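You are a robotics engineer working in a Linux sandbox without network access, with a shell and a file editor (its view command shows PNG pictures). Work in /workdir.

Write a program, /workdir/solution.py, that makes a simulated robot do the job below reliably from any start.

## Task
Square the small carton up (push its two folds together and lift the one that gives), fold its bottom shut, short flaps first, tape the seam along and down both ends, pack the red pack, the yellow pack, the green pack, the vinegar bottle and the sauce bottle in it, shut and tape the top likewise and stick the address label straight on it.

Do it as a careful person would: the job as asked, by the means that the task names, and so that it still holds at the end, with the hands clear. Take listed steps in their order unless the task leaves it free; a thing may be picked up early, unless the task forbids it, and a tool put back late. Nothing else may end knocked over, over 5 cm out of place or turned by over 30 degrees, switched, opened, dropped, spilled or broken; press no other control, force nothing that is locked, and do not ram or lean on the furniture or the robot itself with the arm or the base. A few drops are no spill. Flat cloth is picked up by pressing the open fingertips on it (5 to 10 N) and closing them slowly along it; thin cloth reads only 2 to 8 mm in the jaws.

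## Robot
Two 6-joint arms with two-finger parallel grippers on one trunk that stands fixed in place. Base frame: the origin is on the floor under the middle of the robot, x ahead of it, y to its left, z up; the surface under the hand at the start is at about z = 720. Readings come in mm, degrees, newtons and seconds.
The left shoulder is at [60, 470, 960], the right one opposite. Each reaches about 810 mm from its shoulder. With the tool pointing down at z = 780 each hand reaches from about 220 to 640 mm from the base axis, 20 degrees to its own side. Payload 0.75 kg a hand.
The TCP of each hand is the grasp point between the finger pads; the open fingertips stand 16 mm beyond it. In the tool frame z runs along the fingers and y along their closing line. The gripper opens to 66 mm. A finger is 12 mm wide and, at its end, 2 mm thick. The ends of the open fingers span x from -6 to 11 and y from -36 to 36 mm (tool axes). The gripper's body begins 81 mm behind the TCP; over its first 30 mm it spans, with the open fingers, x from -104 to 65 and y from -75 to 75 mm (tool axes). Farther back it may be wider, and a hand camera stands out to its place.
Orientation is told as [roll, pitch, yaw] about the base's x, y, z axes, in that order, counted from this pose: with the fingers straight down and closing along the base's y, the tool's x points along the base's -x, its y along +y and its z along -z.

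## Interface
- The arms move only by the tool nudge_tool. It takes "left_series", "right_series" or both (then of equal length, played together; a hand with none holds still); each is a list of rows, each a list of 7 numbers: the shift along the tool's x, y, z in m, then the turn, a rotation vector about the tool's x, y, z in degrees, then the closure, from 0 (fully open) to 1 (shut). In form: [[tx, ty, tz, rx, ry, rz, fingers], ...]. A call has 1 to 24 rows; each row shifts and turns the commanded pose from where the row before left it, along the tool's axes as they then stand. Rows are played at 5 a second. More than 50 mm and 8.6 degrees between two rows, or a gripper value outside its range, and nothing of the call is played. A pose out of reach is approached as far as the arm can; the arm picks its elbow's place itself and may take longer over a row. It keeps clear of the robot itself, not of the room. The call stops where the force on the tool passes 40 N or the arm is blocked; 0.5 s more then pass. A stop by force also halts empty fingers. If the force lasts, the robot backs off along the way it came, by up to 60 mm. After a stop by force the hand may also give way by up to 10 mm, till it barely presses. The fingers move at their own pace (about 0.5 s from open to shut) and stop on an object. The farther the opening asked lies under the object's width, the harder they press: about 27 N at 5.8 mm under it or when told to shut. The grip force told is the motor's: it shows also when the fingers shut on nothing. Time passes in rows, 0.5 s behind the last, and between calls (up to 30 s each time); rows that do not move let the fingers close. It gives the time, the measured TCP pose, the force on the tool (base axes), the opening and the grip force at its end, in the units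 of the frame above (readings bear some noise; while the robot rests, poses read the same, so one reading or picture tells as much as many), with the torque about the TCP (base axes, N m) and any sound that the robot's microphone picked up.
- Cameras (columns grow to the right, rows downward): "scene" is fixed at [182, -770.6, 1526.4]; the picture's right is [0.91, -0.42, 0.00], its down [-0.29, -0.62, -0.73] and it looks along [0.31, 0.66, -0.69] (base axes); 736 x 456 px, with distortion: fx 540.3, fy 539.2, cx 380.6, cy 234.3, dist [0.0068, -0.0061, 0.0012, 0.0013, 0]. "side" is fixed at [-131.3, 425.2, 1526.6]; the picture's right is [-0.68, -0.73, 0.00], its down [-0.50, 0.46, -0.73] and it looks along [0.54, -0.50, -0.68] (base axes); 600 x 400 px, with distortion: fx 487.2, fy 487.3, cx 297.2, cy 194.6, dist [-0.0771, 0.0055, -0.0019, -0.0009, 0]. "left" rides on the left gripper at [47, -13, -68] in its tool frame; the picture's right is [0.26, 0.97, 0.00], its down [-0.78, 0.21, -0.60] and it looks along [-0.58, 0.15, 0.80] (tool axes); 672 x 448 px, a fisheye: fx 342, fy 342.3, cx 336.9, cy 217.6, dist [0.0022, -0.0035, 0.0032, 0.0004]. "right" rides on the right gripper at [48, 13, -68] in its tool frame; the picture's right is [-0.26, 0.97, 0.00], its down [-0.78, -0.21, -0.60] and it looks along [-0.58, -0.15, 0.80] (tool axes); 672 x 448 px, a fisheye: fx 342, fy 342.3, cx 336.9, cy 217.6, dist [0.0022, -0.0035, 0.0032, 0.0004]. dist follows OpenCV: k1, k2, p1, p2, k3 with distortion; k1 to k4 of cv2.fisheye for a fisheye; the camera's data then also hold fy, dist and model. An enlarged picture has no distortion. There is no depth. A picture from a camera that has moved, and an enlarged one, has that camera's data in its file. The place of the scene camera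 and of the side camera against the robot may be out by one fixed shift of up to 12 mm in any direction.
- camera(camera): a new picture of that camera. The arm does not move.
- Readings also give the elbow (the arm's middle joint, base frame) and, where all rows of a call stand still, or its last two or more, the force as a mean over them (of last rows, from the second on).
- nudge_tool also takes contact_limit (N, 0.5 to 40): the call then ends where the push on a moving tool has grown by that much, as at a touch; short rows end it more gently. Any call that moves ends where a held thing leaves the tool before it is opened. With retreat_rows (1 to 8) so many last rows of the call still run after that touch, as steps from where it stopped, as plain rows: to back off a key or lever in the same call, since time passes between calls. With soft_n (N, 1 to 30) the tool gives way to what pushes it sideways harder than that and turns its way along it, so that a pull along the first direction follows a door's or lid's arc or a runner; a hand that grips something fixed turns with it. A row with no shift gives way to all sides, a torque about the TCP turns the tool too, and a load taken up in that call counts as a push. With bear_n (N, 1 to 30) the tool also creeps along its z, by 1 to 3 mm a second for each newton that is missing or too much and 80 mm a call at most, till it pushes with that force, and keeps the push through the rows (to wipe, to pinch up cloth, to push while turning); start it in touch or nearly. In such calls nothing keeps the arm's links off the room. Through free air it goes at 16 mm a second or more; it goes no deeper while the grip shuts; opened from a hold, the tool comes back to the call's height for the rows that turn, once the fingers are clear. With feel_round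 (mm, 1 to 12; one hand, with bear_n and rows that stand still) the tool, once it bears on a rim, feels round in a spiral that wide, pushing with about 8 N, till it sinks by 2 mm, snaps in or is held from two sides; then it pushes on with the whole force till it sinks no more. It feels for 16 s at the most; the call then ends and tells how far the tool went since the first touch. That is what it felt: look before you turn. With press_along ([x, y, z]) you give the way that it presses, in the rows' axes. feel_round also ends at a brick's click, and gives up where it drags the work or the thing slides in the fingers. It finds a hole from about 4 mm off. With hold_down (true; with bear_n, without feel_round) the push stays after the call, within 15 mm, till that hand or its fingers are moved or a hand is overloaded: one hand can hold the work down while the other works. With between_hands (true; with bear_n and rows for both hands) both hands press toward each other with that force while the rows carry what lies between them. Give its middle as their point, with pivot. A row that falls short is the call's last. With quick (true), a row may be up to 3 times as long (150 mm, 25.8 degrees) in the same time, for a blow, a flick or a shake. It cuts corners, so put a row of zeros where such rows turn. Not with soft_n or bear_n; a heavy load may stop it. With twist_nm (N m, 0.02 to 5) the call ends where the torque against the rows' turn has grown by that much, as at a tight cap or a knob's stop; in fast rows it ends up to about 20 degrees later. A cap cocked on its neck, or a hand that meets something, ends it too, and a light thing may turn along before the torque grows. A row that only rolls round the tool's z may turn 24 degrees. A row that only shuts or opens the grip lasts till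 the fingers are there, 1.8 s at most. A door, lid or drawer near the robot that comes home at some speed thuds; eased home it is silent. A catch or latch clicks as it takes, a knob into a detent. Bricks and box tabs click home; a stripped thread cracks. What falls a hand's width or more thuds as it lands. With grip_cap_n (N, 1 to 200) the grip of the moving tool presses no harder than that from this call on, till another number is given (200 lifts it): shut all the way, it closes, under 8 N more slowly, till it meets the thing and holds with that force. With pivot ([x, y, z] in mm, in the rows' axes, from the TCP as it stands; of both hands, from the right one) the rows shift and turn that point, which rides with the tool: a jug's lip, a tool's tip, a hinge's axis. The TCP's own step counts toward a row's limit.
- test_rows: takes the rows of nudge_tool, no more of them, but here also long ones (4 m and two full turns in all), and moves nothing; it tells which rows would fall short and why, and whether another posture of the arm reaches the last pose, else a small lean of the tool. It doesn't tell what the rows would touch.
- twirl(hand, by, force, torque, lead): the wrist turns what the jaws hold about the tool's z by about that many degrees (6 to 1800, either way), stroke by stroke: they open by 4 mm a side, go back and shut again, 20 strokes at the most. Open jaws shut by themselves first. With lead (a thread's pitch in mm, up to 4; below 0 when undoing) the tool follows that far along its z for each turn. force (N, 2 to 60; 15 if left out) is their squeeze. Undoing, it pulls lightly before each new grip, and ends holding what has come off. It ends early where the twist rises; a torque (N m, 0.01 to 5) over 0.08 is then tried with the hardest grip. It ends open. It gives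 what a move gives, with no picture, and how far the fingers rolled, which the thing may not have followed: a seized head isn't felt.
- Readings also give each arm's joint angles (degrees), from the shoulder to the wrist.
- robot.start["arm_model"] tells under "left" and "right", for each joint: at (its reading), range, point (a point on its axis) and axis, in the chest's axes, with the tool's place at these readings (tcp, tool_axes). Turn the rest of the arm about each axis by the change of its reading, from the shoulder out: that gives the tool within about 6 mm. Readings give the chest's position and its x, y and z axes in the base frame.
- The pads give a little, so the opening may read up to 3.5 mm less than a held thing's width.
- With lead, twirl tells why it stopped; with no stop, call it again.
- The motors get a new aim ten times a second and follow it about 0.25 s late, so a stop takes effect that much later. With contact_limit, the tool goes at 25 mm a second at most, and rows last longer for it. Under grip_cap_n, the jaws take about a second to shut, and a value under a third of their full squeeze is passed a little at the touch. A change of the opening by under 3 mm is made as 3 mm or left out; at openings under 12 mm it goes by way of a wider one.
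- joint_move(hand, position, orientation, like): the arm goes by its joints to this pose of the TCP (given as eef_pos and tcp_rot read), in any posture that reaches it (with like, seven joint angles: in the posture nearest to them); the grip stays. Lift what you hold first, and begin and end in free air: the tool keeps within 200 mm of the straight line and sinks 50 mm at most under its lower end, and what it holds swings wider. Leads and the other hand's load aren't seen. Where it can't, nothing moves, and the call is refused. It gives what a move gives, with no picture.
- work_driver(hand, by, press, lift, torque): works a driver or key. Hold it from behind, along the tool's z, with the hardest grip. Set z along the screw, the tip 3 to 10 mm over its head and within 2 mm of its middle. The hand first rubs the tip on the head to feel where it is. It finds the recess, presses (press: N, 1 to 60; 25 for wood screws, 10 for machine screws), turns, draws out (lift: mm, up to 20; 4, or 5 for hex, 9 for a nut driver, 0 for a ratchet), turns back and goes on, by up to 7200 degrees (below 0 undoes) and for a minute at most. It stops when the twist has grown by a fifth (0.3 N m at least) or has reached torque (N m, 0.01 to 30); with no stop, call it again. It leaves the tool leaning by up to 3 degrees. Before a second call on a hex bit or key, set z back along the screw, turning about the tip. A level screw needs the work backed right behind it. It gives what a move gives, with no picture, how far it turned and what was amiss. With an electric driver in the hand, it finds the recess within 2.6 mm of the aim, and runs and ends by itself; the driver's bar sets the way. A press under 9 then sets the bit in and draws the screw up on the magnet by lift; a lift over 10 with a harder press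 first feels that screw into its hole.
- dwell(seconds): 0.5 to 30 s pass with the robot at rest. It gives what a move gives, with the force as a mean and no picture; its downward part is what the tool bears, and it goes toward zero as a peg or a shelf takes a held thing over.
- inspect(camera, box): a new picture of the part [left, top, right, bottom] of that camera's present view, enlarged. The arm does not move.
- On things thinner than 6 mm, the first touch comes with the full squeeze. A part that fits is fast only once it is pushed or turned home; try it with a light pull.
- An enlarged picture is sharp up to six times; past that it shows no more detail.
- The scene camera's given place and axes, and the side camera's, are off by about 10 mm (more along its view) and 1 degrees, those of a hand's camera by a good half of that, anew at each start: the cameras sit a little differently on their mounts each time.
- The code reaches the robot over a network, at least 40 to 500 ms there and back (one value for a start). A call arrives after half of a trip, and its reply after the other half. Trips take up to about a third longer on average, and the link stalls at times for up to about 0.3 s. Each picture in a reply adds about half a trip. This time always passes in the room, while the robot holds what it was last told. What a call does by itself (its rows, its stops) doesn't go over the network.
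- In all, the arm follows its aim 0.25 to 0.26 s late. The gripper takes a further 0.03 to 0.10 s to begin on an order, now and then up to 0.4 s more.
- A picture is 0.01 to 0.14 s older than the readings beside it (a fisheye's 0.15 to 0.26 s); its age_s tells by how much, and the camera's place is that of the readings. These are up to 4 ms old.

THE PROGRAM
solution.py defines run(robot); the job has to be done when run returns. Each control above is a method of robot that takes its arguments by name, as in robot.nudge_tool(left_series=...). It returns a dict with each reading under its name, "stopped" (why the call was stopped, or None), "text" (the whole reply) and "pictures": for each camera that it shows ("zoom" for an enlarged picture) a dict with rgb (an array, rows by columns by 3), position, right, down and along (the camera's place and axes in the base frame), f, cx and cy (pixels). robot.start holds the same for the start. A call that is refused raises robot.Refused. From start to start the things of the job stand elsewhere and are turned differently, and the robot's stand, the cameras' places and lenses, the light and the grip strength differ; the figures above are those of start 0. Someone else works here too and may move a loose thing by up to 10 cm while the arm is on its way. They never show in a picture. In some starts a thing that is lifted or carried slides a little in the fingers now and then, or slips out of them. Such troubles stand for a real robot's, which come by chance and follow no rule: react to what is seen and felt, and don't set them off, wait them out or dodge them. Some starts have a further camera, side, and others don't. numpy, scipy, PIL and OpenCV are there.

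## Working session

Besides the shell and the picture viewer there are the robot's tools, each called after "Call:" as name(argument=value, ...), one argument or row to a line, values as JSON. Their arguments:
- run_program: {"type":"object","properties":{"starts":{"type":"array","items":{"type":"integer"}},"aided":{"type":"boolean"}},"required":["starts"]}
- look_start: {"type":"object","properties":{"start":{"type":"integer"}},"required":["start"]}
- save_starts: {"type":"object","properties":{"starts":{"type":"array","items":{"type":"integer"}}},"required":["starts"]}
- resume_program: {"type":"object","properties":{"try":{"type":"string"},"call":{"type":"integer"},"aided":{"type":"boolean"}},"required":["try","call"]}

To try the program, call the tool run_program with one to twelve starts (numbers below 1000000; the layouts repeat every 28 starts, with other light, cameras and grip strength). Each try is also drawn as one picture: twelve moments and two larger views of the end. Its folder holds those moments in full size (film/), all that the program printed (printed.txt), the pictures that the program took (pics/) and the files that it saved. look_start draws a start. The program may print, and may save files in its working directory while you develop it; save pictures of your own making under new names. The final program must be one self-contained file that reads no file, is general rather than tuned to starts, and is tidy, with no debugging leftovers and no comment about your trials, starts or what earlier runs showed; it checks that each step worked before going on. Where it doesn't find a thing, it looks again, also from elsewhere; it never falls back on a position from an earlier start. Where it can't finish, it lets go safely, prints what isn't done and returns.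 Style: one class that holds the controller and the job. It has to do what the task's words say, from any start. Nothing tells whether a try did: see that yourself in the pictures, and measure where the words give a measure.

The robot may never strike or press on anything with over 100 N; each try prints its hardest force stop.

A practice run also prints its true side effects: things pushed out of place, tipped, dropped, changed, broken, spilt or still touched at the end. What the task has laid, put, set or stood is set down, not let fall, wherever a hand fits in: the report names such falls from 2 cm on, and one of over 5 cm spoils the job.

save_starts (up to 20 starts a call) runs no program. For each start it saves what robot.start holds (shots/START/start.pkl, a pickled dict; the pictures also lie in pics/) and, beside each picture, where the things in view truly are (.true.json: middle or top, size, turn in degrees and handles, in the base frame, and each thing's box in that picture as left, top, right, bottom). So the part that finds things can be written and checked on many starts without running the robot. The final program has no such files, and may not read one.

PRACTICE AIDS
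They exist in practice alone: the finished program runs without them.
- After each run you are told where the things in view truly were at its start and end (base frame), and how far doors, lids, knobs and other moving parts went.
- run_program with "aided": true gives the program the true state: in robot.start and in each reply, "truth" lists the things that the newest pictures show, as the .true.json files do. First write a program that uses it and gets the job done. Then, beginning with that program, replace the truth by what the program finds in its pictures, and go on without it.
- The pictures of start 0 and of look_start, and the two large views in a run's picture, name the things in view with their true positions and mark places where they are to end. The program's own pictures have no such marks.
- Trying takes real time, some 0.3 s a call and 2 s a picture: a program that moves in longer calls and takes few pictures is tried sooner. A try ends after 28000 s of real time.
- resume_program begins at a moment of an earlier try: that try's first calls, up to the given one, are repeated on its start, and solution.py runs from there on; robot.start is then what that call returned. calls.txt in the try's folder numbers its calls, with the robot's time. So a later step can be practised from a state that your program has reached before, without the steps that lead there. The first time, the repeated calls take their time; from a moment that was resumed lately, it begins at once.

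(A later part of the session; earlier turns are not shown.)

```bash
cd /workdir; for s in 1 2 6 8 9 11 16 17 21 22 23 25; do echo "#### $s"; grep -E '^==|GIVEN|FAILED|Trace|Error|at call|STOP|again|^[a-zA-Z]' runs/102_start$s/log.txt | grep -v '^zero\|^agreeing\|^station\|^room\|^plan\|^grip\|^carry\|^leap\|^taped\|^relay' | grep -v '^== ' | cut -c1-200; grep '^== ' runs/102_start$s/log.txt | tail -1; done
```

```text
#### 1
red pack relay left 8 [330. 180.] 60
red pack relay right 20 [ 350. -350.] -90
yellow pack relay left 8 [290. 180.] 60
yellow pack relay right 20 [ 350. -350.] -90
green pack relay left 8 [290. 180.] 60
green pack relay right 20 [ 350. -350.] -90
vinegar bottle relay left 24 [270. 140.] -90
sauce bottle relay left 25 [270. 140.] -90
== end call 1042 t 1662 cpu 67
#### 2
   at call 328 in tape_seam
Trouble in taping the bottom: the tape does not lie along the seam and down both ends
   at call 370 in confirm < hover < shut_flaps < tape_seam
Trouble in taping the bottom: the box has been moved
   at call 423 in confirm < hover < shut_flaps < tape_seam
GIVEN UP taping the bottom the box has been moved
FAILED taping the bottom
== 4 taping the bottom call 207 t 322 cpu 33
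#### 6
red pack relay left 24 [330.  40.] -120
Traceback (most recent call last):
IndexError: arrays used as indices must be of integer (or boolean) type
== 6 packing the red pack call 359 t 649 cpu 39
#### 8
   STOP 86 stopped in row 3 (right hand): the force on the tool passed its limit at 40 N (the readings are from after the stop); the commanded pose is 
   at call 86 in drive < follow < slide_carton < square_up
Trouble in squaring the carton up: a move ended early (stopped in row 3 (right hand): the force on the tool passed its limit at 40 N (the readings are from after the stop); the commanded pose is now t
   STOP 103 stopped in row 3 (right hand): the force on the tool passed its limit at 40 N (the readings are from after the stop); the commanded pose is 
   at call 103 in drive < follow < slide_carton < square_up
Trouble in squaring the carton up: a move ended early (stopped in row 3 (right hand): the force on the tool passed its limit at 40 N (the readings are from after the stop); the commanded pose is now t
red pack relay left 22 [230.   0.] -90
yellow pack relay left 21 [230.   0.] 90
green pack relay left 21 [230.   0.] 90
vinegar bottle relay left 25 [430.  40.] 0
Traceback (most recent call last):
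IndexError: arrays used as indices must be of integer (or boolean) type
== 9 packing the vinegar bottle call 645 t 1129 cpu 57
#### 9
   at call 263 in drive < follow < roll_tape < roll_tape < tape_seam
Trouble in taping the bottom: a pose is out of the right arm's reach
   at call 347 in drive < follow < roll_tape < roll_tape < tape_seam
Trouble in taping the bottom: a pose is out of the right arm's reach
   at call 428 in drive < follow < roll_tape < roll_tape < tape_seam
GIVEN UP taping the bottom a pose is out of the right arm's reach
FAILED taping the bottom
== 4 taping the bottom call 208 t 332 cpu 31
#### 11
red pack relay left 14 [330.  40.] 60
yellow pack relay left 14 [330.  40.] 60
green pack relay left 14 [330.  40.] 60
vinegar bottle relay left 24 [330. 100.] 30
sauce bottle relay left 24 [330. 100.] 60
== end call 1008 t 1438 cpu 61
#### 16
red pack relay left 8 [390. 120.] 30
red pack relay right 20 [ 430. -350.] -60
yellow pack relay left 8 [390. 120.] 30
yellow pack relay right 20 [ 490. -350.] -120
green pack relay left 8 [390. 120.] 30
green pack relay right 20 [ 490. -350.] -120
vinegar bottle relay left 23 [390. 100.] -90
sauce bottle relay left 23 [390. 100.] -90
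== end call 1022 t 1544 cpu 60
#### 17
   at call 296 in tape_seam
Trouble in taping the bottom: the tape does not lie along the seam and down both ends
   at call 398 in tape_seam
Trouble in taping the bottom: the tape does not lie along the seam and down both ends
   at call 413 in shift_box < bring_to_station < tape_seam
GIVEN UP taping the bottom there is no room to work on the carton
FAILED taping the bottom
== 4 taping the bottom call 211 t 361 cpu 35
#### 21
red pack relay left 23 [310.  40.] 90
yellow pack relay left 23 [310.  40.] 90
green pack relay left 23 [310.  40.] 90
vinegar bottle relay left 25 [310.  60.] 60
sauce bottle relay left 25 [310.  60.] 60
   at call 825 in tape_seam
Trouble in taping the top: the tape does not lie along the seam and down both ends
== end call 1012 t 1726 cpu 62
#### 22
   at call 145 in carry < shift_box < stand_box < <lambda>
Trouble in standing it bottom up: the carton slipped
   at call 197 in carry < shift_box < stand_box < <lambda>
Trouble in standing it bottom up: the carton slipped
   at call 248 in carry < shift_box < stand_box < <lambda>
GIVEN UP standing it bottom up the carton slipped
FAILED standing it bottom up
== 2 standing it bottom up call 102 t 165 cpu 28
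#### 23
   STOP 99 stopped in row 5 (right hand): the force on the tool passed its limit at 50 N (the readings are from after the stop); the commanded pose is 
   at call 99 in drive < follow < move < open_sleeve < open_sleeve < square_up
Trouble in squaring the carton up: a move ended early (stopped in row 5 (right hand): the force on the tool passed its limit at 50 N (the readings are from after the stop); the commanded pose is now t
   STOP 124 stopped in row 5 (right hand): the force on the tool passed its limit at 40 N (the readings are from after the stop); the commanded pose is 
   at call 124 in drive < follow < move < open_sleeve < open_sleeve < square_up
Trouble in squaring the carton up: a move ended early (stopped in row 5 (right hand): the force on the tool passed its limit at 40 N (the readings are from after the stop); the commanded pose is now t
   STOP 150 stopped in row 5 (right hand): the force on the tool passed its limit at 40 N (the readings are from after the stop); the commanded pose is 
   at call 150 in drive < follow < move < open_sleeve < open_sleeve < square_up
GIVEN UP squaring the carton up a move ended early (stopped in row 5 (right hand): the force on the tool passed its limit at 40 N (the readings are from after the stop); the commanded pose is now the 
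FAILED squaring the carton up
== 1 squaring the carton up call 41 t 49 cpu 19
#### 25
   at call 194 in square_up
Trouble in squaring the carton up: the carton stays flat
red pack relay left 13 [270.  60.] 90
yellow pack relay left 13 [270.  60.] 90
green pack relay left 13 [270.  60.] 90
vinegar bottle relay left 25 [270. 140.] 0
sauce bottle relay left 25 [270. 140.] 0
   STOP 1050 stopped in row 1 (right hand): the force on the tool passed its limit at 40 N (the readings are from after the stop); the commanded pose is 
   at call 1050 in drive < follow < move < put < put_back < tape_seam
Trouble in taping the top: a move ended early (stopped in row 1 (right hand): the force on the tool passed its limit at 40 N (the readings are from after the stop); the commanded pose is now the measu
== end call 1257 t 1706 cpu 76
```

```bash
cd /workdir; cat src/a_base.py src/b_const.py src/m_control.py src/m_plan.py
```

```text
"""Squares up, tapes, packs and labels a small carton with two arms.

Lengths are in mm, angles in degrees, forces in N. A pose is a 4 x 4 matrix in
the base frame. The box frame has its origin in the middle of the four walls,
u along the seam (left end to right end), z up and w = z x u.
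"""
import itertools

import cv2
import numpy as np
from scipy import ndimage
from scipy.spatial import ConvexHull
from scipy.spatial.transform import Rotation

X, Y, Z = np.eye(3)
HANDS = ('left', 'right')
SIDE = {'left': 1, 'right': -1}
TABLE = 720.0

# Arm: link lengths, joint ranges, and the servos' stiffness (N m/rad) and dead band.
UPPER_ARM, ELBOW_OFFSET, FOREARM, HAND = 300.0, 59.55, 300.0, 199.7
LOW = np.array([-175, -104, 2, -175, -105, -175.0])
HIGH = np.array([175, 70, 178, 175, 126, 175.0])
STIFFNESS = np.array([81, 300, 320, 68, 100, 7.5])
DEAD_BAND = np.array([0.16, 0.64, 0.48, 0.22, 0.2, 0.22])
BACKLASH = 0.08
OPENING = 66.0
TIP = np.array([3, 0, 16.0])
END_TIP = np.array([-2, 0, 16.0])
NO_PUSH = (np.zeros(3), TIP)
NO_LOAD = (0.0, np.zeros(3))


class Trouble(Exception):
    """A step did not work."""


def unit(v):
    v = np.asarray(v, float)
    return v / np.linalg.norm(v, axis=-1, keepdims=True)


def length(v):
    return np.linalg.norm(v, axis=-1)


def limited(v, most):
    return v * min(1, most / max(length(v), 1e-9))


def sin(a):
    return np.sin(np.radians(a))


def cos(a):
    return np.cos(np.radians(a))


def tan(a):
    return np.tan(np.radians(a))


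def atan(y, x):
    return np.degrees(np.arctan2(y, x))


def wrap(a, period=360):
    return (a + period / 2) % period - period / 2


def rot(axis, angle=1.0):
    """Rotation matrices about an axis, or from rotation vectors."""
    v = np.multiply.outer(angle, np.asarray(axis, float))
    return Rotation.from_rotvec(v.reshape(-1, 3), degrees=True).as_matrix().reshape(*v.shape, 3)


def rotvec(R):
    v = Rotation.from_matrix(R.reshape(-1, 3, 3)).as_rotvec(degrees=True)
    return v.reshape(R.shape[:-1])


def pose(p=(0, 0, 0), R=np.eye(3)):
    p = np.asarray(p, float)
    T = np.zeros(np.broadcast_shapes(p.shape[:-1], R.shape[:-2]) + (4, 4))
    T[..., :3, :3], T[..., :3, 3], T[..., 3, 3] = R, p, 1
    return T


def level(x, y, z, yaw):
    return pose((x, y, z), rot(Z, yaw))


def yaw_of(T):
    return atan(T[1, 0], T[0, 0])


def inv(T):
    return np.linalg.inv(T)


def place(T, points):
    """Points of a frame (or of many frames) in the base frame."""
    points = np.asarray(points, float)
    shift = T[..., :3, 3] if points.ndim == 1 else T[..., None, :3, 3]
    return points @ np.swapaxes(T[..., :3, :3], -1, -2) + shift


def axes(z, x=None, y=None):
    """Rotation with the given z axis and its x or y as near as may be to the one given."""
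    z = unit(z)
    y = unit(np.cross(z, x if y is None else np.cross(y, z)))
    return np.stack([np.cross(y, z), y, z], axis=-1)


def between(A, B, n):
    """n poses on the straight way from A to B, A left out."""
    k = np.arange(1, n + 1) / n
    return pose(A[:3, 3] + np.outer(k, B[:3, 3] - A[:3, 3]), A[:3, :3] @ rot(rotvec(A[:3, :3].T @ B[:3, :3]), k))


def gap(A, B):
    """Distance and angle between poses."""
    turn = np.swapaxes(A[..., :3, :3], -1, -2) @ B[..., :3, :3]
    return length(A[..., :3, 3] - B[..., :3, 3]), length(rotvec(turn))


def chain(hand, q):
    """Joint points, joint axes and tool pose for joint angles of shape (..., 6)."""
    s, q = SIDE[hand], np.asarray(q, float)
    a = rot(-s * Z, q[..., 0])
    b = a @ rot(Y, q[..., 1])
    c = b @ rot(Y, q[..., 2] - 90)
    d = c @ rot(-s * X, q[..., 3])
    e = d @ rot(Y, q[..., 4])
    f = e @ rot(-s * X, q[..., 5])
    shoulder = np.broadcast_to([60.0, 470.0 * s, 960.0], q.shape[:-1] + (3,))
    elbow = shoulder + b @ [ELBOW_OFFSET, 0, UPPER_ARM]
    wrist = elbow + FOREARM * c[..., 0]
    points = np.stack([shoulder, shoulder, elbow, wrist, wrist, wrist], axis=-2)
    lines = np.stack([-s * a[..., 2], a[..., 1], a[..., 1], -s * c[..., 0], d[..., 1], -s * e[..., 0]], axis=-2)
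    return points, lines, pose(wrist + HAND * f[..., 0], np.stack([-f[..., 2], f[..., 1], f[..., 0]], axis=-1))


def forward(hand, q):
    return chain(hand, q)[2]


def inverse(hand, T, bend=1):
    """Joint angles (elbow up; `bend` is the sign of the wrist's bend) for tool poses; NaN where out of reach."""
    s, upper = SIDE[hand], np.hypot(UPPER_ARM, ELBOW_OFFSET)
    v = place(T, [0, 0, -HAND]) - [60, 470 * s, 960]
    swing, rise, d = atan(v[..., 1], v[..., 0]), atan(v[..., 2], length(v[..., :2])), length(v)
    far = d >= upper + FOREARM
    d = np.minimum(d, upper + FOREARM - 1e-6)
    up = rise + np.degrees(np.arccos(np.clip((upper ** 2 + d * d - FOREARM ** 2) / (2 * upper * d), -1, 1)))
    down = np.degrees(np.arccos(np.clip((FOREARM ** 2 + d * d - upper ** 2) / (2 * FOREARM * d), -1, 1))) - rise
    q2 = 90 - up - atan(ELBOW_OFFSET, UPPER_ARM)
    M = np.swapaxes(rot(Z, swing) @ rot(Y, down), -1, -2) @ T[..., :3, :3]
    q = np.stack([-s * swing, q2, 90 - q2 + down, -s * atan(bend * M[..., 1, 2], -bend * M[..., 2, 2]),
                  bend * np.degrees(np.arccos(np.clip(M[..., 0, 2], -1, 1))),
                  -s * atan(bend * M[..., 0, 1], -bend * M[..., 0, 0])], axis=-1)
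    return np.where(far[..., None], np.nan, q)


def jacobian(hand, q, point=None):
    """Shift of a point on the tool (mm) and its turn, each per degree of the joints."""
    points, lines, T = chain(hand, q)
    point = T[..., :3, 3] if point is None else point
    shift = np.radians(np.cross(lines, point[..., None, :] - points))
    return np.swapaxes(np.concatenate([shift, lines], axis=-1), -1, -2)


def sag(hand, q):
    """How far the joints give under the arm's own weight."""
    points, lines, T = chain(hand, q)
    wrist = points[..., 3, :]

    def torque(at):
        return np.cross(lines, at[..., None, :] - points)[..., 2] * -9.81e-3

    return (torque(wrist) * [0, 0, 0.277, 0, 0, 0]
            + torque(wrist + 100 * T[..., :3, 2]) * [0, 0.208, -0.101, 0.406, 0.246, 0]
            + torque(wrist - 30 * T[..., :3, 0]) * [0, 0, 0, 0, 0, 0.134])

# Pairs of postures (left, right) from which the table is surveyed and the arms are calibrated.
SURVEY = [((18, -10, 102, 13, 85, 18), (40, 25, 48, 18, 106, 45)),
          ((-39, -17, 132, 53, 86, 27), (73, 36, 52, -23, 113, 0)),
          ((28, 45, 35, 4, 113, 32), (23, 42, 46, 36, 88, 102)),
          ((65, 37, 64, -34, 114, -16), (28, -22, 142, 65, 39, 15)),
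          ((61, 13, 82, 2, 67, -7), (49, -29, 128, -25, 68, 122)),
          ((45, 18, 72, 26, 74, 40), (-40, -10, 125, 35, 92, -5)),
          ((62, 49, 32, -15, 93, 127), (-17, 17, 84, 9, 87, -18)),
          ((26, 51, 43, 54, 74, 89), (7, 4, 92, 5, 88, 7))]
REST = np.array([25.0, -15, 100, 0, 95, 25])

# Outline of an open finger's end as its camera sees it (tool frame).
FINGER_OUTLINE = np.array([[[-9, 33.2, -19.4], [-2.4, 33.2, 13.6]], [[-1, 33.2, 15.6], [7.3, 33.2, 15.6]],
                           [[8.7, 34.6, 13.6], [15.3, 48.8, -19.4]]])

PACKS = ('red pack', 'yellow pack', 'green pack')
BOTTLES = ('vinegar bottle', 'sauce bottle')
# Size of each thing's block, and its middle in the thing's frame.
SHAPES = {**{name: ((72, 35, 112), (0, 0, 56)) for name in PACKS},
          **{name: ((34, 34, 92), (0, 0, 46)) for name in BOTTLES},
          'tray': ((200, 250, 15), (0, 0, 7.5)), 'feeder': ((120, 118, 75), (0, 0, 37.5)),
          'label': ((100, 114, 4), (0, 0, 0)), 'gun': ((307, 125, 58), (0, 0, 29)),
          'flat carton': ((370, 286, 13), (0, 0, 6.5)), 'box': ((226, 156, 288), (0, 0, 0)),
          'card': ((200, 430, 40), (100, 0, 20)), 'card top': ((200, 430, 300), (160, 0, 150)),
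          'far side': ((400, 2000, 300), (740, 0, 150))}

# The tape gun lies on its side; x runs from the handle to the roller.
ROLLER = np.array([140.5, -49.5, 29])
# The roller's way round the box, part by part: u, z, the handle's slope, and the push along u and z.
TAPE_WAY = {'show': [(175, 135, 82, 0, 0), (152, 100, 82, 0, 0)],
            'stick': [(150, 12, 82, 0, 0), (134, 12, 82, 0, 0), (124, 12, 82, -6, 0), (124, 14, 82, -8, 0),
                      (124, 18, 82, -10, 0), (124, 24, 82, -12, 0)],
            'up': [(124, 56, 82, -8, 0), (124, 72, 82, -3, 0), (122, 88, 82, 0, 0), (104, 89, 82, 0, 0)],
            'along': [(103, 83, 82, 0, -6), (100, 83, 82, 0, -9), (70, 83, 81, 0, -9), (40, 83, 78, 0, -9)],
            'on': [(38, 83, 78, 0, -9), (5, 83, 67, 0, -9), (-30, 83, 56, 0, -8), (-62, 83, 47, 0, -8),
                   (-98, 83, 37, 0, -8), (-116, 83, 32, 0, -1), (-131, 70, 30, 0, 0)],
            'down': [(-128, 58, 30, 1, 0), (-124, 55, 30, 7, 0), (-124, 52, 30, 8, 0), (-124, 6, 30, 8, 0)],
            'cut': [(-124, 8, 38, 7, 0), (-124, 10, 46, 7, 0), (-124, 12, 52, 8, 0), (-125, 12, 58, 9, 0)],
            'off': [(-142, 14, 52, 0, 0), (-146, 70, 54, 0, 0), (-136, 116, 62, 0, 0)],
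            'back': [(0, 130, 72, 0, 0), (120, 140, 80, 0, 0)]}
# How far the roller gives across the handle (mm/N) as the gun shifts between the pads.
GUN_GIVE = 1.6

# Where the goods stand in the box (u, w), their tilt as they are set down, and the right hand's grip on
# them (lean, offset). The gripper is nearly as long as the box and wider; so held, it clears the flaps.
STOWAGE = dict(zip(PACKS + BOTTLES, [(-53, -10, 9, 10, 27), (0, -10, 0, 10, 27), (53, -10, -9, 10, 27),
                                     (-21, 50, 0, 25, 0), (21, 50, 0, 25, 0)]))
    def __init__(self, robot):
        self.robot = robot
        self.reply = robot.start
        self.heard = ''
        self.zero = {h: np.zeros(6) for h in HANDS}
        self.mount = {h: np.eye(4) for h in HANDS}
        self.bias = {h: np.zeros(6) for h in HANDS}
        self.load = dict.fromkeys(HANDS, NO_LOAD)
        self.opening = {h: OPENING for h in HANDS}
        self.held = {h: np.zeros((0, 3)) for h in HANDS}
        self.things, self.shapes, self.taken = {}, dict(SHAPES), {}
        self.shear, self.flaps, self.rolls, self.sunk = 0.0, np.zeros((2, 4)), [0], 0.0
        self.seat, self.aim, self.surety, self.goal, self.sense, self.push = {}, {}, {}, {}, {}, {}
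        for hand in HANDS:
            self.restart(hand)

    # ------------------------------------------------------------------ arms

    def read_pose(self, hand):
        turn = Rotation.from_euler('xyz', self.reply[hand + '_tcp_rot'], degrees=True).as_matrix()
        return pose(self.reply[hand + '_eef_pos'], turn * [-1, 1, -1])

    def joints(self, hand):
        """True joint angles: the readings, sharpened by the pose reading, plus the zero errors."""
        q = np.delete(np.array(self.reply[hand + '_joint angles'], float), 2)
        T, read = forward(hand, q), self.read_pose(hand)
        miss = np.r_[read[:3, 3] - T[:3, 3], rotvec(read[:3, :3] @ T[:3, :3].T)]
        J = jacobian(hand, q)
        return q + np.linalg.solve(J.T @ J + 0.05 * np.eye(6), J.T @ miss) + self.zero[hand]

    def tool(self, hand):
        return forward(hand, self.joints(hand))

    def wanted(self, hand):
        return forward(hand, self.goal[hand])

    def restart(self, hand):
        """Takes the measured pose as the commanded one, as the robot does after a stop."""
        self.aim[hand] = self.read_pose(hand)
        self.surety[hand] = np.diag([1e-4] * 3 + [0.02] * 3)
        self.goal[hand] = self.joints(hand)
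        self.sense[hand] = np.zeros(6)
        self.push[hand] = NO_PUSH

    def give(self, hand, q, force, point):
        """Joint offsets at which the soft joints exert a force at a point of the tool."""
        J = np.degrees(jacobian(hand, q, place(forward(hand, q), point))[..., :3, :]) / 1000
        return np.degrees(np.einsum('...ij,...i->...j', J, force) / STIFFNESS)

    def shortfall(self, hand, directions):
        """The added force that would take out what the tool lags along some directions."""
        q, point, D = self.goal[hand], self.push[hand][1], np.atleast_2d(directions)
        lag = place(self.wanted(hand), point) - place(self.tool(hand), point)
        softness = D @ jacobian(hand, q, place(self.wanted(hand), point))[:3] @ self.give(hand, q, D, point).T
        return np.linalg.solve(softness, D @ lag) @ D

    def strength(self, hand, q, force, point):
        """How many times a force the arm can exert before its command lies too far beyond the tool."""
        beyond = np.einsum('...ij,...j->...i', jacobian(hand, q)[..., :3, :], self.give(hand, q, force, point))
        return 50 / np.maximum(length(beyond), 1e-3)

    def bearable(self, push):
        """Pushes scaled down alike to what the arms can exert."""
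        share = min(1, *(self.strength(h, self.goal[h], *p) for h, p in push.items()))
        return {h: (share * force, point) for h, (force, point) in push.items()}

    def commands(self, hand, path, push, free):
        """Joint commands that make up for dead band, sag, load and the push along a path."""
        last, sense, senses = self.joints(hand) if free else self.goal[hand], self.sense[hand], []
        for q in path:
            sense, last = np.clip(sense + (q - last) / 0.15, -1, 1), q
            senses.append(sense)
        k = np.arange(1, len(path) + 1)[:, None] / len(path)
        weight, middle = self.load[hand]
        before = self.give(hand, path, *self.push[hand])
        offset = before + k * (self.give(hand, path, *push) - before) + self.give(hand, path, weight * Z, middle)
        self.goal[hand], self.sense[hand], self.push[hand] = path[-1], sense, push
        return path + DEAD_BAND * senses - sag(hand, path) - self.bias[hand] - self.zero[hand] + offset

    def drive(self, paths, opening=None, push=None, free=False, **options):
        """Plays joint paths of equal length. Openings and pushes are reached at the end.

        In free air the arms learn their steady error.
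        """
        opening, push, rows = opening or {}, self.bearable(push) if push else {}, {}
        aims, widths = {}, {}
        for hand, path in paths.items():
            path = np.array(path, float)
            if np.isnan(path).any():
                raise Trouble(f'a pose is out of the {hand} arm\'s reach')
            command = self.commands(hand, path, push.get(hand, self.push[hand]), free)
            aims[hand] = np.concatenate([[self.aim[hand]], forward(hand, np.clip(command, LOW + 0.3, HIGH - 0.3))])
            widths[hand] = np.broadcast_to(opening.get(hand, self.opening[hand]), len(path))
        sizes = np.max([np.maximum(d / 49, a / 8.4) for T in aims.values() for d, a in [gap(T[:-1], T[1:])]], axis=0)
        parts = np.maximum(np.ceil(sizes), 1).astype(int)
        for hand, T in aims.items():
            T = aims[hand] = np.concatenate([T[:1]] + [between(a, b, n) for a, b, n in zip(T, T[1:], parts)])
            steps = inv(T[:-1]) @ T[1:]
            widths[hand] = np.repeat(widths[hand], parts)
            closure = np.clip(1 - widths[hand] / OPENING, 0, 1)
            rows[hand] = np.column_stack([steps[:, :3, 3] / 1000, rotvec(steps[:, :3, :3]), closure])
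        for first in range(0, parts.sum(), 24):
            last = min(first + 24, parts.sum())
            self.take(self.robot.nudge_tool(**{h + '_series': r[first:last].tolist() for h, r in rows.items()},
                                            **options))
            for hand in paths:
                self.aim[hand], self.opening[hand] = aims[hand][last], widths[hand][last - 1]
            if self.reply['stopped'] or any('approached' in key for key in self.reply):
                for hand in paths:
                    self.restart(hand)
                raise Trouble(f"a move ended early ({self.reply['stopped'] or 'out of reach'})")
        for hand in paths if free else ():
            self.learn(hand)

    def learn(self, hand):
        """Explains what a free arm misses its goal by: first as an error in the record of the commanded pose
        (rows are relative, so a wrong beginning stays), the rest as a steady error of each joint."""
        q = self.goal[hand]
        miss = self.joints(hand) - q
        if np.abs(miss).max() < 2.5 and abs(q[4]) > 12:
            effect = inv(jacobian(hand, q, np.zeros(3)))
            self.surety[hand] = 0.9 * self.surety[hand] + effect.T @ effect
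            step = np.linalg.solve(self.surety[hand], effect.T @ (miss + self.bias[hand]))
            self.aim[hand] = pose(step[:3], rot(step[3:])) @ self.aim[hand]
            self.bias[hand] = self.bias[hand] + 0.4 * (miss - effect @ step)

    def take(self, reply):
        self.reply = reply
        self.heard += ''.join(line for line in reply['text'].split('\n') if line.startswith('heard'))

    def follow(self, poses, **options):
        """Plays tool poses, one row each."""
        self.drive({h: inverse(h, np.array(T), np.sign(self.goal[h][4])) for h, T in poses.items()}, **options)

    def move(self, targets, step=30.0, rows=1, **options):
        """Moves the tools straight to their targets, at most `step` mm a row."""
        gaps = [gap(self.wanted(h), T) for h, T in targets.items()]
        rows = max(rows, *(int(np.ceil(max(d / step, a / 5.5))) for d, a in gaps))
        self.follow({h: between(self.wanted(h), T, rows) for h, T in targets.items()}, **options)

    def shift(self, shifts, **options):
        self.move({h: pose(v) @ self.wanted(h) for h, v in shifts.items()}, **options)

    def swing(self, postures, opening=None):
        """Moves the arms straight in joint space, through free air."""
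        rows = 2
        for hand, q in postures.items():
            k, before = np.linspace(0, 1, 41), {h: self.goal[h] for h in postures}
            straight = np.flatnonzero(np.abs(before[hand][4] + k * (q[4] - before[hand][4]) - self.zero[hand][4]) < 11)
            if len(straight) and np.abs(q - before[hand]).max() > 0.1:
                first, last = k[max(straight[0] - 2, 0)], k[min(straight[-1] + 2, 40)]
                if first:
                    self.swing({h: a + first * (postures[h] - a) for h, a in before.items()})
                self.leap(hand, before[hand] + last * (q - before[hand]))
                return self.swing(postures, opening)
            T = forward(hand, np.linspace(before[hand], q, 21))
            d, a = gap(T[:-1], T[1:])
            rows = max(rows, int(np.ceil(20 * max(d.max() / 38, a.max() / 6.8))))
        self.drive({h: np.linspace(self.goal[h], q, rows + 1)[1:] for h, q in postures.items()}, opening, free=True)

    def leap(self, hand, q):
        """Moves an arm by its joints: where the wrist is straight, a pose does not tell them where to go."""
        command = self.commands(hand, q[None], self.push[hand], True)[0]
        T = forward(hand, command)
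        angles = Rotation.from_matrix(T[:3, :3] * [-1, 1, -1]).as_euler('xyz', degrees=True)
        self.take(self.robot.joint_move(hand=hand, position=T[:3, 3].tolist(), orientation=angles.tolist(),
                                        like=np.insert(command, 2, 0).tolist()))
        self.aim[hand] = T
        print('   leap',hand,self.robot.n,q,self.joints(hand)-q)
        if self.reply['stopped']:
            self.restart(hand)
            raise Trouble(f"a move ended early ({self.reply['stopped']})")
    # ------------------------------------------------------------------ getting about

    def obstacles(self, *but):
        """Blocks for the furniture and for all known things but the named ones."""
        blocks = [ROBOT_STAND] + ([] if 'table' in but else [TABLE_TOP])
        return blocks + [block(T, *self.shapes[name]) for name, T in self.things.items() if name not in but]

    def frame(self, name):
        """A thing's level frame."""
        return level(*self.things[name][:3, 3], yaw_of(self.things[name]))

    def inland(self, points):
        """How far points lie behind the table's near edge."""
        return place(inv(self.things['far side']), points)[..., 0]

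    def clearance(self, paths, blocks):
        """Least room along joint paths, at each step, to the blocks and between the arms."""
        rooms = [apart(*(paths.get(h, self.goal[h]) for h in HANDS)) - 5]
        for hand, q in paths.items():
            points = np.concatenate([hand_points(self.opening[hand]), self.held[hand]])
            forearm = arm_balls(hand, q)[0][..., 5:10, :]
            rooms += [distance(place(forward(hand, q), points), blocks), distance(forearm, blocks, 100.0) - 42]
        return np.min(rooms, axis=0)

    def raised(self, hand, q, height):
        """A posture above the given one, drawn toward the shoulder as far as the reach needs."""
        T = forward(hand, q)
        back = unit([60 - T[0, 3], 470 * SIDE[hand] - T[1, 3], 0])
        for pull in range(0, 160, 20):
            high = inverse(hand, pose(height * Z + pull * back) @ T, np.sign(q[4]))
            if joint_room(high[None]) > 4:
                return high
        return q

    def route(self, postures, blocks):
        """A roomy way through joint space, as a list of postures for all the hands; None if there is none.

        A few plain ways are tried first; then the best of them is bent at random, as long as that helps.
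        """
        hands, chance = list(postures), np.random.default_rng(0)

        def judge(stops):
            path = np.concatenate([np.linspace(a, b, 16) for a, b in zip(stops, stops[1:])])
            room = self.clearance({h: path[:, k] for k, h in enumerate(hands)}, blocks)
            gone = np.r_[0, np.cumsum(np.abs(np.diff(path, axis=0)).max(axis=(1, 2)))]
            lack = np.minimum(22, np.minimum(room[0] + gone, room[-1] + gone[-1] - gone)) - room
            return max(lack.max(), 4) + np.maximum(lack - 4, 0).mean(), room.min() - min(room[0], room[-1], 9), stops

        start, end, best = [self.goal[h] for h in hands], [postures[h] for h in hands], (np.inf,)
        for rest, first, last in sorted(itertools.product((0, 1), (0, 70, 160), (0, 70, 160)), key=np.count_nonzero):
            stops = [start, [self.raised(h, q, first) for h, q in zip(hands, start)], [REST] * len(hands),
                     [self.raised(h, q, last) for h, q in zip(hands, end)], end]
            best = min(best, judge(np.array(stops)[np.flatnonzero([1, first, rest, last, 1])]), key=lambda way: way[0])
            if best[0] < 4.5:
                break
        for spread in np.linspace(12, 3, 250):
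            if best[0] < 9:
                break
            stops = best[2].copy()
            if len(stops) < 5:
                k = chance.integers(1, len(stops))
                stops = np.insert(stops, k, (stops[k - 1] + stops[k]) / 2, axis=0)
            k = chance.integers(1, len(stops) - 1)
            stops[k] = np.clip(chance.normal(stops[k], spread), LOW + [10, 10, 22, 10, 10, 10], HIGH - 10)
            best = min(best, judge(stops), key=lambda way: way[0])
        return [dict(zip(hands, stop)) for stop in best[2][1:]] if best[1] > -3 else None

    def travel(self, targets, opening=None):
        """Brings hands to poses or postures by a clear way."""
        postures = {h: np.asarray(T, float) if np.ndim(T) == 1 else inverse(h, T) for h, T in targets.items()}
        if np.isnan(list(postures.values())).any():
            raise Trouble('a place is out of reach')
        stops = self.route(postures, self.obstacles())
        if stops is None and len(postures) > 1:
            return [self.travel({h: q}, opening) for h, q in
                    sorted(postures.items(), key=lambda item: self.route(dict([item]), self.obstacles()) is None)]
        if stops is None:
            raise Trouble('no clear way for the ' + next(iter(postures)) + ' arm')
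        for stop in stops:
            self.swing(stop, opening=opening if stop is stops[-1] else None)

    def settle(self, targets, tolerance=1.0, tries=3):
        """Moves in free air, then takes out what the readings show to be left."""
        self.move(targets, step=12, free=True)
        for _ in range(tries):
            off = {h: T for h, T in targets.items() if gap(self.tool(h), T)[0] > tolerance}
            if not off:
                break
            self.move(off, free=True)

    def hover(self, name, targets, opening):
        """Brings hands to poses, given in a thing's level frame, and makes sure from there where the thing is."""
        self.travel({h: self.frame(name) @ T for h, T in targets.items()}, opening=dict.fromkeys(targets, opening))
        self.settle({h: self.frame(name) @ T for h, T in targets.items()}, tolerance=2)
        self.confirm(name, *targets)
        return self.frame(name)

    def come_down(self, targets, height, opening):
        """Brings hands to poses in free air from straight above."""
        above = {h: pose(height * Z) @ T for h, T in targets.items()}
        self.travel(above, opening=dict.fromkeys(targets, opening))
        self.settle(above, tolerance=2)
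        self.settle(targets, tolerance=2)

    def rest(self, *hands):
        self.travel({h: REST for h in hands or HANDS}, opening={h: OPENING for h in hands or HANDS
                                                                if not len(self.held[h])})
```

```bash
cd /workdir; cat src/m_job.py src/m_hold.py src/m_find.py src/m_square.py
```

```text
    # ------------------------------------------------------------------ the job

    def survey(self):
        """Looks over the table with both hand cameras, calibrates the arms from the pictures and finds the things."""
        views = []
        for postures in SURVEY:
            self.swing(dict(zip(HANDS, np.array(postures, float))))
            self.drive({h: [self.goal[h]] for h in HANDS})
            views += self.photos(*HANDS)
        if self.calibrate(views) < 200:
            raise Trouble('the cameras show too little to calibrate the arms')
        for view in views:
            view['image'] = past_fingers(view)
        self.find_all(views)

    def steps(self):
        """The parts of the job, and the things that each needs to look for anew if it has to be tried again."""
        return [('finding the things', self.survey, ()),
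                ('squaring the carton up', self.square_up, ('flat carton', 'box')),
                ('standing it bottom up', lambda: self.stand_box(-1), ('box',)),
                ('folding the bottom', self.fold_flaps, ('box',)),
                ('taping the bottom', self.tape_seam, ('box', 'gun')),
                ('turning the carton upright', lambda: self.stand_box(1), ('box',)),
                *((f'packing the {name}', lambda name=name: self.pack(name), ('box', name)) for name in STOWAGE),
                ('folding the top', self.fold_flaps, ('box',)),
                ('taping the top', self.tape_seam, ('box', 'gun')),
                ('sticking the label on', self.stick_label, ('box',)),
                ('drawing the hands clear', self.rest, ())]

    def attempt(self, title, step, needs):
        """Does a step; if it fails, lets go, looks again and tries anew. False if that is no use."""
        for again in range(4):
            try:
                for name in needs if again else ():
                    if name in self.things:
                        self.look_for(name, *LOOKERS.get(name, ['left']))
                step()
                return True
            except (Trouble, self.robot.Refused) as trouble:
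                print(f'Trouble in {title}: {trouble}')
                self.let_go()
        return False

    def work(self):
        steps = self.steps()
        while steps and self.attempt(*steps[0]):
            del steps[0]
        print('Not done: ' + ', '.join(title for title, _, _ in steps) if steps else 'The carton is packed and labelled.')
    # ------------------------------------------------------------------ holding things

    def seize(self, hand, name, grip, points, widths):
        """Shuts a hand on a thing. `grip` is the tool's pose in its frame; the jaws have to stop within `widths`."""
        self.drive({hand: [self.goal[hand]] * 5}, opening={hand: 0})
        self.note(('gripped', name, self.reply[hand + '_width']), [hand])
        if not widths[0] <= self.reply[hand + '_width'] <= widths[1]:
            self.drive({hand: [self.goal[hand]] * 4}, opening={hand: 36})
            raise Trouble(f'the {name} is not in the jaws')
        self.taken[hand], self.held[hand] = (name, self.things.pop(name), grip), place(inv(grip), points)

    def put(self, hand, spot, height):
        """Brings what a hand holds down to a spot from a height, sets it down and draws the hand up again."""
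        name, _, grip = self.taken[hand]
        self.travel({hand: pose(height * Z) @ spot @ grip})
        self.settle({hand: pose(height * Z) @ spot @ grip})
        self.inhand(hand)
        target = spot @ grip
        self.move({hand: pose(10 * Z) @ target}, step=14, free=True)
        self.settle({hand: pose(8 * Z) @ target})
        self.move({hand: pose(-Z) @ target}, rows=4)
        self.note('down', [hand])
        if self.load[hand][0]:
            self.load[hand] = NO_LOAD
            self.move({hand: target}, rows=2)
        self.drive({hand: [self.goal[hand]] * 4}, opening={hand: OPENING if name == 'gun' else 34})
        self.forget(hand, spot)
        self.move({hand: pose(24 * Z) @ target}, step=8)
        self.move({hand: pose(max(60, height - 90) * Z) @ target}, step=20, free=True)

    def forget(self, hand, spot):
        """Notes that what a hand held is now at a spot."""
        self.things[self.taken.pop(hand)[0]] = spot
        self.load[hand], self.held[hand] = NO_LOAD, np.zeros((0, 3))

    def put_back(self, hand):
        self.put(hand, self.taken[hand][1], 60)

    def let_go(self):
        """Ends all pushing, draws the hands back and sets down what they hold."""
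        steps = [lambda: self.move({h: self.tool(h) for h in HANDS}, rows=3, push=dict.fromkeys(HANDS, NO_PUSH))]
        steps += [lambda h=h: self.draw_back(h) for h in HANDS]
        steps += [lambda h=h: self.put_back(h) for h in self.taken] + [lambda h=h: self.rest(h) for h in HANDS]
        for step in steps:
            try:
                step()
            except (Trouble, self.robot.Refused) as trouble:
                print('While letting go:', trouble)

    def draw_back(self, hand):
        """Takes a hand out of close quarters by the straight way that gives most room."""
        T, bend = self.wanted(hand), np.sign(self.goal[hand][4])
        ways = [inverse(hand, between(T, pose(far * unit(way)) @ T, 8), bend)
                for far in (70, 35) for way in (Z - T[:3, 2], Z, -T[:3, 2], Z + SIDE[hand] * Y, Z - X)]
        ways = [way for way in ways if joint_room(way) > -8]
        if ways:
            self.drive({hand: max(ways, key=lambda way: self.clearance({hand: way}, self.obstacles()).clip(max=25).sum())})
    # ------------------------------------------------------------------ finding things

    def model(self, name, changes=np.zeros(9)):
        if name != 'box':
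            return MODELS[name]
        return box_model(self.shear + changes[0], self.flaps + changes[1:].reshape(2, 4))

    def fit(self, name, views, guess, slack, spread=None):
        """A thing's pose near a guess, the changes to its shape, and the support that the pictures give them.

        The thing may shift and turn on the table by about `slack`, or else by `spread` along and about its own axes.
        """
        def placed(numbers):
            return guess @ pose(numbers[:3], rot(numbers[3:6]))

        def shape(numbers):
            return [(colour, place(placed(numbers), part)) for colour, part in self.model(name, numbers[6:])]

        up, loose = np.abs(guess[2, :3]).round(), np.zeros(9)
        if spread is None:
            spread = np.r_[slack * (1 - up) + 2 * up, slack / 2 * up * (name not in BOTTLES)]
        if name == 'box':
            loose = np.r_[5 * (self.flaps.max() < 30), np.interp(self.flaps.ravel(), [20, 50, 80, 89], [2, 8, 4, 0])]
        corners = np.concatenate([part for _, part in shape(np.zeros(15))])
        numbers, support = fit_outline(best_views(views, corners), shape, np.r_[spread, loose])
        return placed(numbers), numbers[6:], support

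    def adopt(self, name, T, changes, support):
        """Believes a fit if the pictures support it well enough."""
        if support < LEAST_SUPPORT[name]:
            return False
        self.things[name] = T
        if name == 'box':
            self.shear, self.flaps = self.shear + changes[0], self.flaps + changes[1:].reshape(2, 4)
        if name in ATTACHED:
            self.things[ATTACHED[name][0]] = T @ pose(ATTACHED[name][1])
        return True

    def find(self, name, views, middle, reach):
        """Searches pictures for a thing within a reach (x, y) of a place, and where it was last seen."""
        if name == 'box':
            return self.find_box(views, reach)
        last = self.things.get(name, level(*middle, TABLE + STANDS_AT.get(name, 0), 0))
        guesses = candidates(views, MODELS[name], last[2, 3], middle, reach, YAWS[name])
        if name in self.things:
            period = ALIKE_AT.get(name, 360)
            guesses = [last] + [T @ level(0, 0, 0, period * round((yaw_of(last) - yaw_of(T)) / period)) for T in guesses]
        return self.adopt(name, *likeliest([self.fit(name, views, T, 5) for T in guesses], name in self.things))

    def find_box(self, views, reach):
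        """Searches for the box, lying or standing in any of the ways that it may now."""
        box, fits = self.things['box'], []
        for roll in self.rolls:
            turned_box = self.box_way(box, (*box[:2, 3], yaw_of(box)), roll, 2)[1][-1]
            R = rot(Z, -yaw_of(box)) @ turned_box[:3, :3]
            bulk = [('card', self.box_points(999) @ R.T * [1, 1, 0.3])]
            guesses = candidates(views, bulk, turned_box[2, 3], box[:2, 3], reach, yaw_of(box) + np.arange(-40, 41, 4), 3)
            fits += [self.fit('box', views, T, 9) for T in [turned_box, *(guesses @ pose(R=R))]]
        return self.adopt('box', *likeliest(fits, len(self.rolls) == 1))

    def look_for(self, name, *hands, about=None):
        """Looks for a thing where it was last seen, from one side after another. Returns the pictures that show it."""
        size, middle = self.shapes[name]
        target, views = place(self.things[name], middle) if about is None else about, []
        for turn, height, far in ((0, 50, 1), (50, 65, 1.1), (-40, 60, 1.25), (20, 78, 1.4)):
            views += self.look(target, far * (190 + 0.6 * max(size)), {h: SIDE[h] * (92 + turn) for h in hands}, height)
            if len(views) > 1 and self.find(name, views[-3:], target[:2], (130 * far, 130 * far)):
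                return views[-3:]
        raise Trouble(f'the {name} is not to be seen')

    def confirm(self, name, *hands):
        """Corrects a thing's place from where the hands are. In doubt it is looked at from farther off."""
        last, postures, openings = self.things[name], {h: self.goal[h] for h in hands}, dict(self.opening)
        if self.find(name, self.photos(*hands), last[:2, 3], (110, 110)) and near(last, self.things[name]):
            return
        self.things[name] = last
        self.look_for(name, *hands)
        if not near(last, self.things[name]):
            raise Trouble(f'the {name} has been moved')
        self.travel(postures, openings)

    def find_table_edge(self, views):
        """The line where the grey floor ends and the coloured table begins."""
        x, y = np.arange(80, 520, 2.0), np.arange(-550, 300, 10.0)
        rgb = seen_at(views, np.stack(np.meshgrid(x, y, [TABLE], indexing='ij'), axis=-1)[:, :, 0])
        rise = ndimage.gaussian_filter1d(vote(np.tanh((rgb[..., 0] - 1.3 * rgb[..., 2]) / 15)), 4, axis=0, order=1)
        yaws = np.arange(-15, 15.1, 0.5)
        scores = np.array([ndimage.map_coordinates(rise, np.broadcast_arrays(
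            (x[:, None] - x[0] - tan(yaw) * y) / 2, np.arange(len(y))), order=1).mean(1) for yaw in yaws])
        k, i = np.unravel_index(scores.argmax(), scores.shape)
        self.things['far side'] = level(x[i], 0, TABLE, yaws[k])

    def find_all(self, views):
        self.find_table_edge(views)
        regions = {'flat carton': ((430, -100), (200, 300)), 'tray': ((450, 250), (220, 280)),
                   'label': ((480, -350), (220, 280)), 'gun': ((500, -450), (220, 280)),
                   'card': (place(self.things['far side'], (400, -270, 0))[:2], (90, 250))}
        for name in (*regions, *PACKS, *BOTTLES):
            middle, reach = regions[name] if name in regions else (self.things['tray'][:2, 3], (160, 160))
            if not self.find(name, views, middle, reach) and name != 'card':
                self.look_for(name, 'left' if middle[1] > 0 else 'right', about=np.r_[middle, TABLE + 50])
    # ------------------------------------------------------------------ squaring up

    @staticmethod
    def fold_touch(hand, style, angle, out=0.0, up=0.0):
        """Fingertip and tool pose, in the flat carton's frame, on a fold when the walls stand at an angle.

        Only a fingertip's very edge can start a fold, since a flat face clamps its two layers. The left
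        hand backs the lower layer with a corner, turned aside so that its other finger clears the rising wall.
        The style is the place along the folds, the left fold's travel, and which way round the hand is.
        """
        offset, travel, side = style
        angle = np.asarray(angle, float)
        zero = np.zeros(angle.shape)
        start = travel * np.interp(angle, [46, 60, 74, 90], [0, 0.27, 0.63, 1]) - 185
        if hand == 'left':
            turn, lean, back = (np.interp(angle, [0, 22, 45, 65, 90], v) for v in
                                ([55, 55, 78, 85, 85], [30, 30, 22, 15, 12], [0, 0, 14, 30, 48]))
            tip = np.array([-2, -33.0 * side, 16])
            R = rot(Y, -back) @ rot(Z, side * turn) @ rot(Y, -lean) @ axes(-Z, y=X * side)
            point = [start - out, offset + zero, 1 + 15 * sin(back) + np.interp(angle, [34, 46], [0, 2]) + up]
        else:
            lean, tip = np.interp(angle, [0, 20, 60, 90], [10, 14, 14, 8]), np.array([3, 33.0 * side, 16])
            R = rot(Y, lean) @ axes(-Z, y=X * side)
            point = [start + 220 + 150 * cos(angle) + out, offset + zero, 3.7 + 150 * sin(angle) + up]
        return tip, touching(np.stack(point, axis=-1), R, tip)

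    def plan_squaring(self, force):
        """Where the flat carton has to lie, and how to touch its folds, for both hands to fit and push with a force."""
        flat, blocks = self.things['flat carton'], self.obstacles('flat carton', 'table')
        moves = np.array(list(itertools.product(range(-80, 51, 10), range(-80, 61, 20), range(-24, 25, 6))))
        places = flat @ pose(moves * [1, 1, 0], rot(Z, moves[:, 2]))
        halfway = flat @ pose(moves * [0.5, 0.5, 0], rot(Z, moves[:, 2] / 2))
        rim = block_points((-185, 185), (-143, 143), (5, 6), 20)
        free = np.minimum(distance(place(places, rim), blocks), distance(place(halfway, rim), blocks) + 6)
        effort = length(moves * [1, 1, 3]) / 25 + 6 * moves.any(1)
        angles, out, up = np.array([(2, 8, 80), (2, 8, 0), (22, 0, 0), (46, 0, 0), (65, 0, 0), (90, 0, 0), (135, 0, 0)]).T
        best = (-np.inf,)
        for travel, offset in itertools.product((150, 110), (0, -25, 25, -45, 45)):
            cost = effort + abs(offset) / 12 + (150 - travel) / 40
            worth = np.flatnonzero(((free > 8) & (20 - cost > best[0])) | ~moves.any(1))
            room = distance(place(places[worth], along([[(travel - 295, w, 106) for w in (-143, 143)]], 20)[0]), blocks)
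            sides = {}
            for hand in HANDS:
                tips, paths = zip(*[self.fold_touch(hand, (offset, travel, side), angles, out, up) for side in (1, -1)])
                scores = ease(hand, places[worth, None, None] @ paths, hand_points(OPENING, 8), blocks)
                room, sides[hand] = np.minimum(room, scores.max(1)), 1 - 2 * scores.argmax(1)
                q = np.nan_to_num(inverse(hand, places[worth] @ paths[0][1]))
                room = np.minimum(room, 20 + 4 * (self.strength(hand, q, places[worth, :3, 0], TIP) - force))
                room = np.minimum(room, self.inland(place(places[worth] @ paths[0][1], tips[0])))
            for k, score in enumerate(np.minimum(room, 20) + 3 * np.minimum(room - 2, 0) - cost[worth]):
                if score > best[0]:
                    best = (score, room[k], places[worth[k]], {h: (offset, travel, int(sides[h][k])) for h in HANDS})
        return best[1:]

    def slide_carton(self, target):
        """Presses on the flat carton with both hands and draws it to another place."""
        flat, blocks = self.things['flat carton'], self.obstacles('flat carton', 'table')
        way = np.concatenate([[pose(50 * Z) @ flat, flat], between(flat, target, 12), [pose(50 * Z) @ target]])
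        paths = {}
        for hand in HANDS:
            s = SIDE[hand]
            presses = [touching((-s * u, w, 10), axes(-Z + s * X * tan(lean), y=Y * flip), TIP) for lean in (0, 18, 32)
                       for u, w in ((100, 0), (130, -30), (70, -30), (130, -90)) for flip in (1, -1)]
            options = way @ np.array(presses)[:, None]
            paths[hand] = options[np.minimum(ease(hand, options, hand_points(OPENING, 8), blocks), 25).argmax()]
        self.hover('flat carton', {h: inv(flat) @ paths[h][0] for h in HANDS}, OPENING)
        if gap(flat, self.things['flat carton'])[0] > 8:
            return
        self.move({h: pose(6 * Z) @ paths[h][1] for h in HANDS}, step=15, free=True)
        self.move({h: paths[h][1] for h in HANDS}, rows=3, push={h: (-9 * Z, TIP) for h in HANDS})
        drag = {h: 5 * unit(paths[h][-2, :3, 3] - paths[h][1, :3, 3]) for h in HANDS}
        self.follow({h: paths[h][2:5] for h in HANDS}, push={h: (drag[h] - 9 * Z, TIP) for h in HANDS})
        self.follow({h: paths[h][5:-1] for h in HANDS})
        self.move({h: paths[h][-2] for h in HANDS}, rows=2, push={h: (-6 * Z, TIP) for h in HANDS})
        self.move({h: paths[h][-1] for h in HANDS}, step=12, push={h: NO_PUSH for h in HANDS})
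        self.things['flat carton'] = target

    def open_sleeve(self, styles, height):
        """Pushes the folds together, lifts the right one and works the creases. False if it stays flat."""
        above = {h: self.fold_touch(h, styles[h], 2, 8, 80)[1] for h in HANDS}
        flat = self.hover('flat carton', above, OPENING)
        u, tips, level_of = flat[:3, 0], {h: self.fold_touch(h, styles[h], 0)[0] for h in HANDS}, {}

        def at(angle, out=0.0, up=0.0, hands=HANDS):
            return {h: flat @ self.fold_touch(h, styles[h], angle, out, up + level_of.get(h, 0))[1] for h in hands}

        def squeeze(force):
            return {h: (force * (SIDE[h] * u - 0.17 * Z * (h == 'left' and force > 9)), tips[h]) for h in HANDS}

        def tip(hand):
            return place(inv(flat) @ self.tool(hand), tips[hand])

        self.settle(at(2, 8, 25))
        self.settle(at(2, 8, 6))
        self.move({**at(2, 8, -5, ['left']), **at(2, 8, -13, ['right'])}, step=4)
        level_of = {'left': tip('left')[2] - 1, 'right': tip('right')[2] + height}
        self.move(at(2, 8, 7), free=True)
        self.settle({**at(2, 7, 1.5, ['left']), **at(2, 7, 0, ['right'])}, tolerance=0.7)
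        self.move(at(2), rows=4, push=squeeze(2))
        self.note('touch')
        self.move(at(2), rows=3, push=squeeze(10))
        self.note(2)
        self.move(at(8), rows=4)
        self.move(at(8), rows=4, push=squeeze(26))
        self.note(8)
        for angle, force in ((15, 26), (24, 22), (34, 15)):
            self.move(at(angle), rows=5, push=squeeze(force))
            self.note(angle)
            if not -15 < length(tip('right') - tip('left')) - 220 - 150 * cos(angle) < 15:
                self.move(at(4, 8, 60), rows=8, step=8, push={h: NO_PUSH for h in HANDS})
                return False
        for angle, force in ((46, 9), (60, 5), (74, 3), (88, 2)):
            self.move(at(angle), rows=5, step=8, push=squeeze(force))
            self.note(angle)
        self.move(at(88, 0, -6, ['right']), rows=4, push={'right': (-2 * u - 7 * Z, tips['right'])})
        self.move(at(88, 25, 20, ['left']), step=12, push={'left': NO_PUSH})
        self.move(at(60, 10, 190, ['left']))
        self.move(at(60, 60, 230, ['left']))
        self.follow(at(np.linspace(92, 137, 14), 0, -2, ['right']), push={'right': (-u - 3 * Z, tips['right'])})
        self.note(135)
        self.take(self.robot.dwell(seconds=9))
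        self.follow(at(np.arange(135, 89, -5), 5, 4, ['right']), push={'right': NO_PUSH})
        self.move(at(90, 22, 14, ['right']), step=10)
        self.move(at(90, 22, 70, ['right']))
        del self.things['flat carton']
        self.things['box'] = flat @ pose((styles['left'][1] - 75, 0, 76.6), rot(X, -90))
        return True

    def square_up(self):
        for height, force in ((0, 20), (1.5, 23), (-1, 25), (3, 25)):
            for _ in range(4):
                _, place_for_it, styles = self.plan_squaring(force); print('plan',round(_),place_for_it[:2,3],round(yaw_of(place_for_it)),styles)
                if np.allclose(place_for_it, self.things['flat carton']):
                    break
                self.slide_carton(place_for_it)
                self.look_for('flat carton', *HANDS)
            else:
                raise Trouble('the flat carton does not slide')
            if self.open_sleeve(styles, height):
                self.look_for('box', *HANDS)
                return
            self.look_for('flat carton', *HANDS)
        raise Trouble('the carton stays flat')
```

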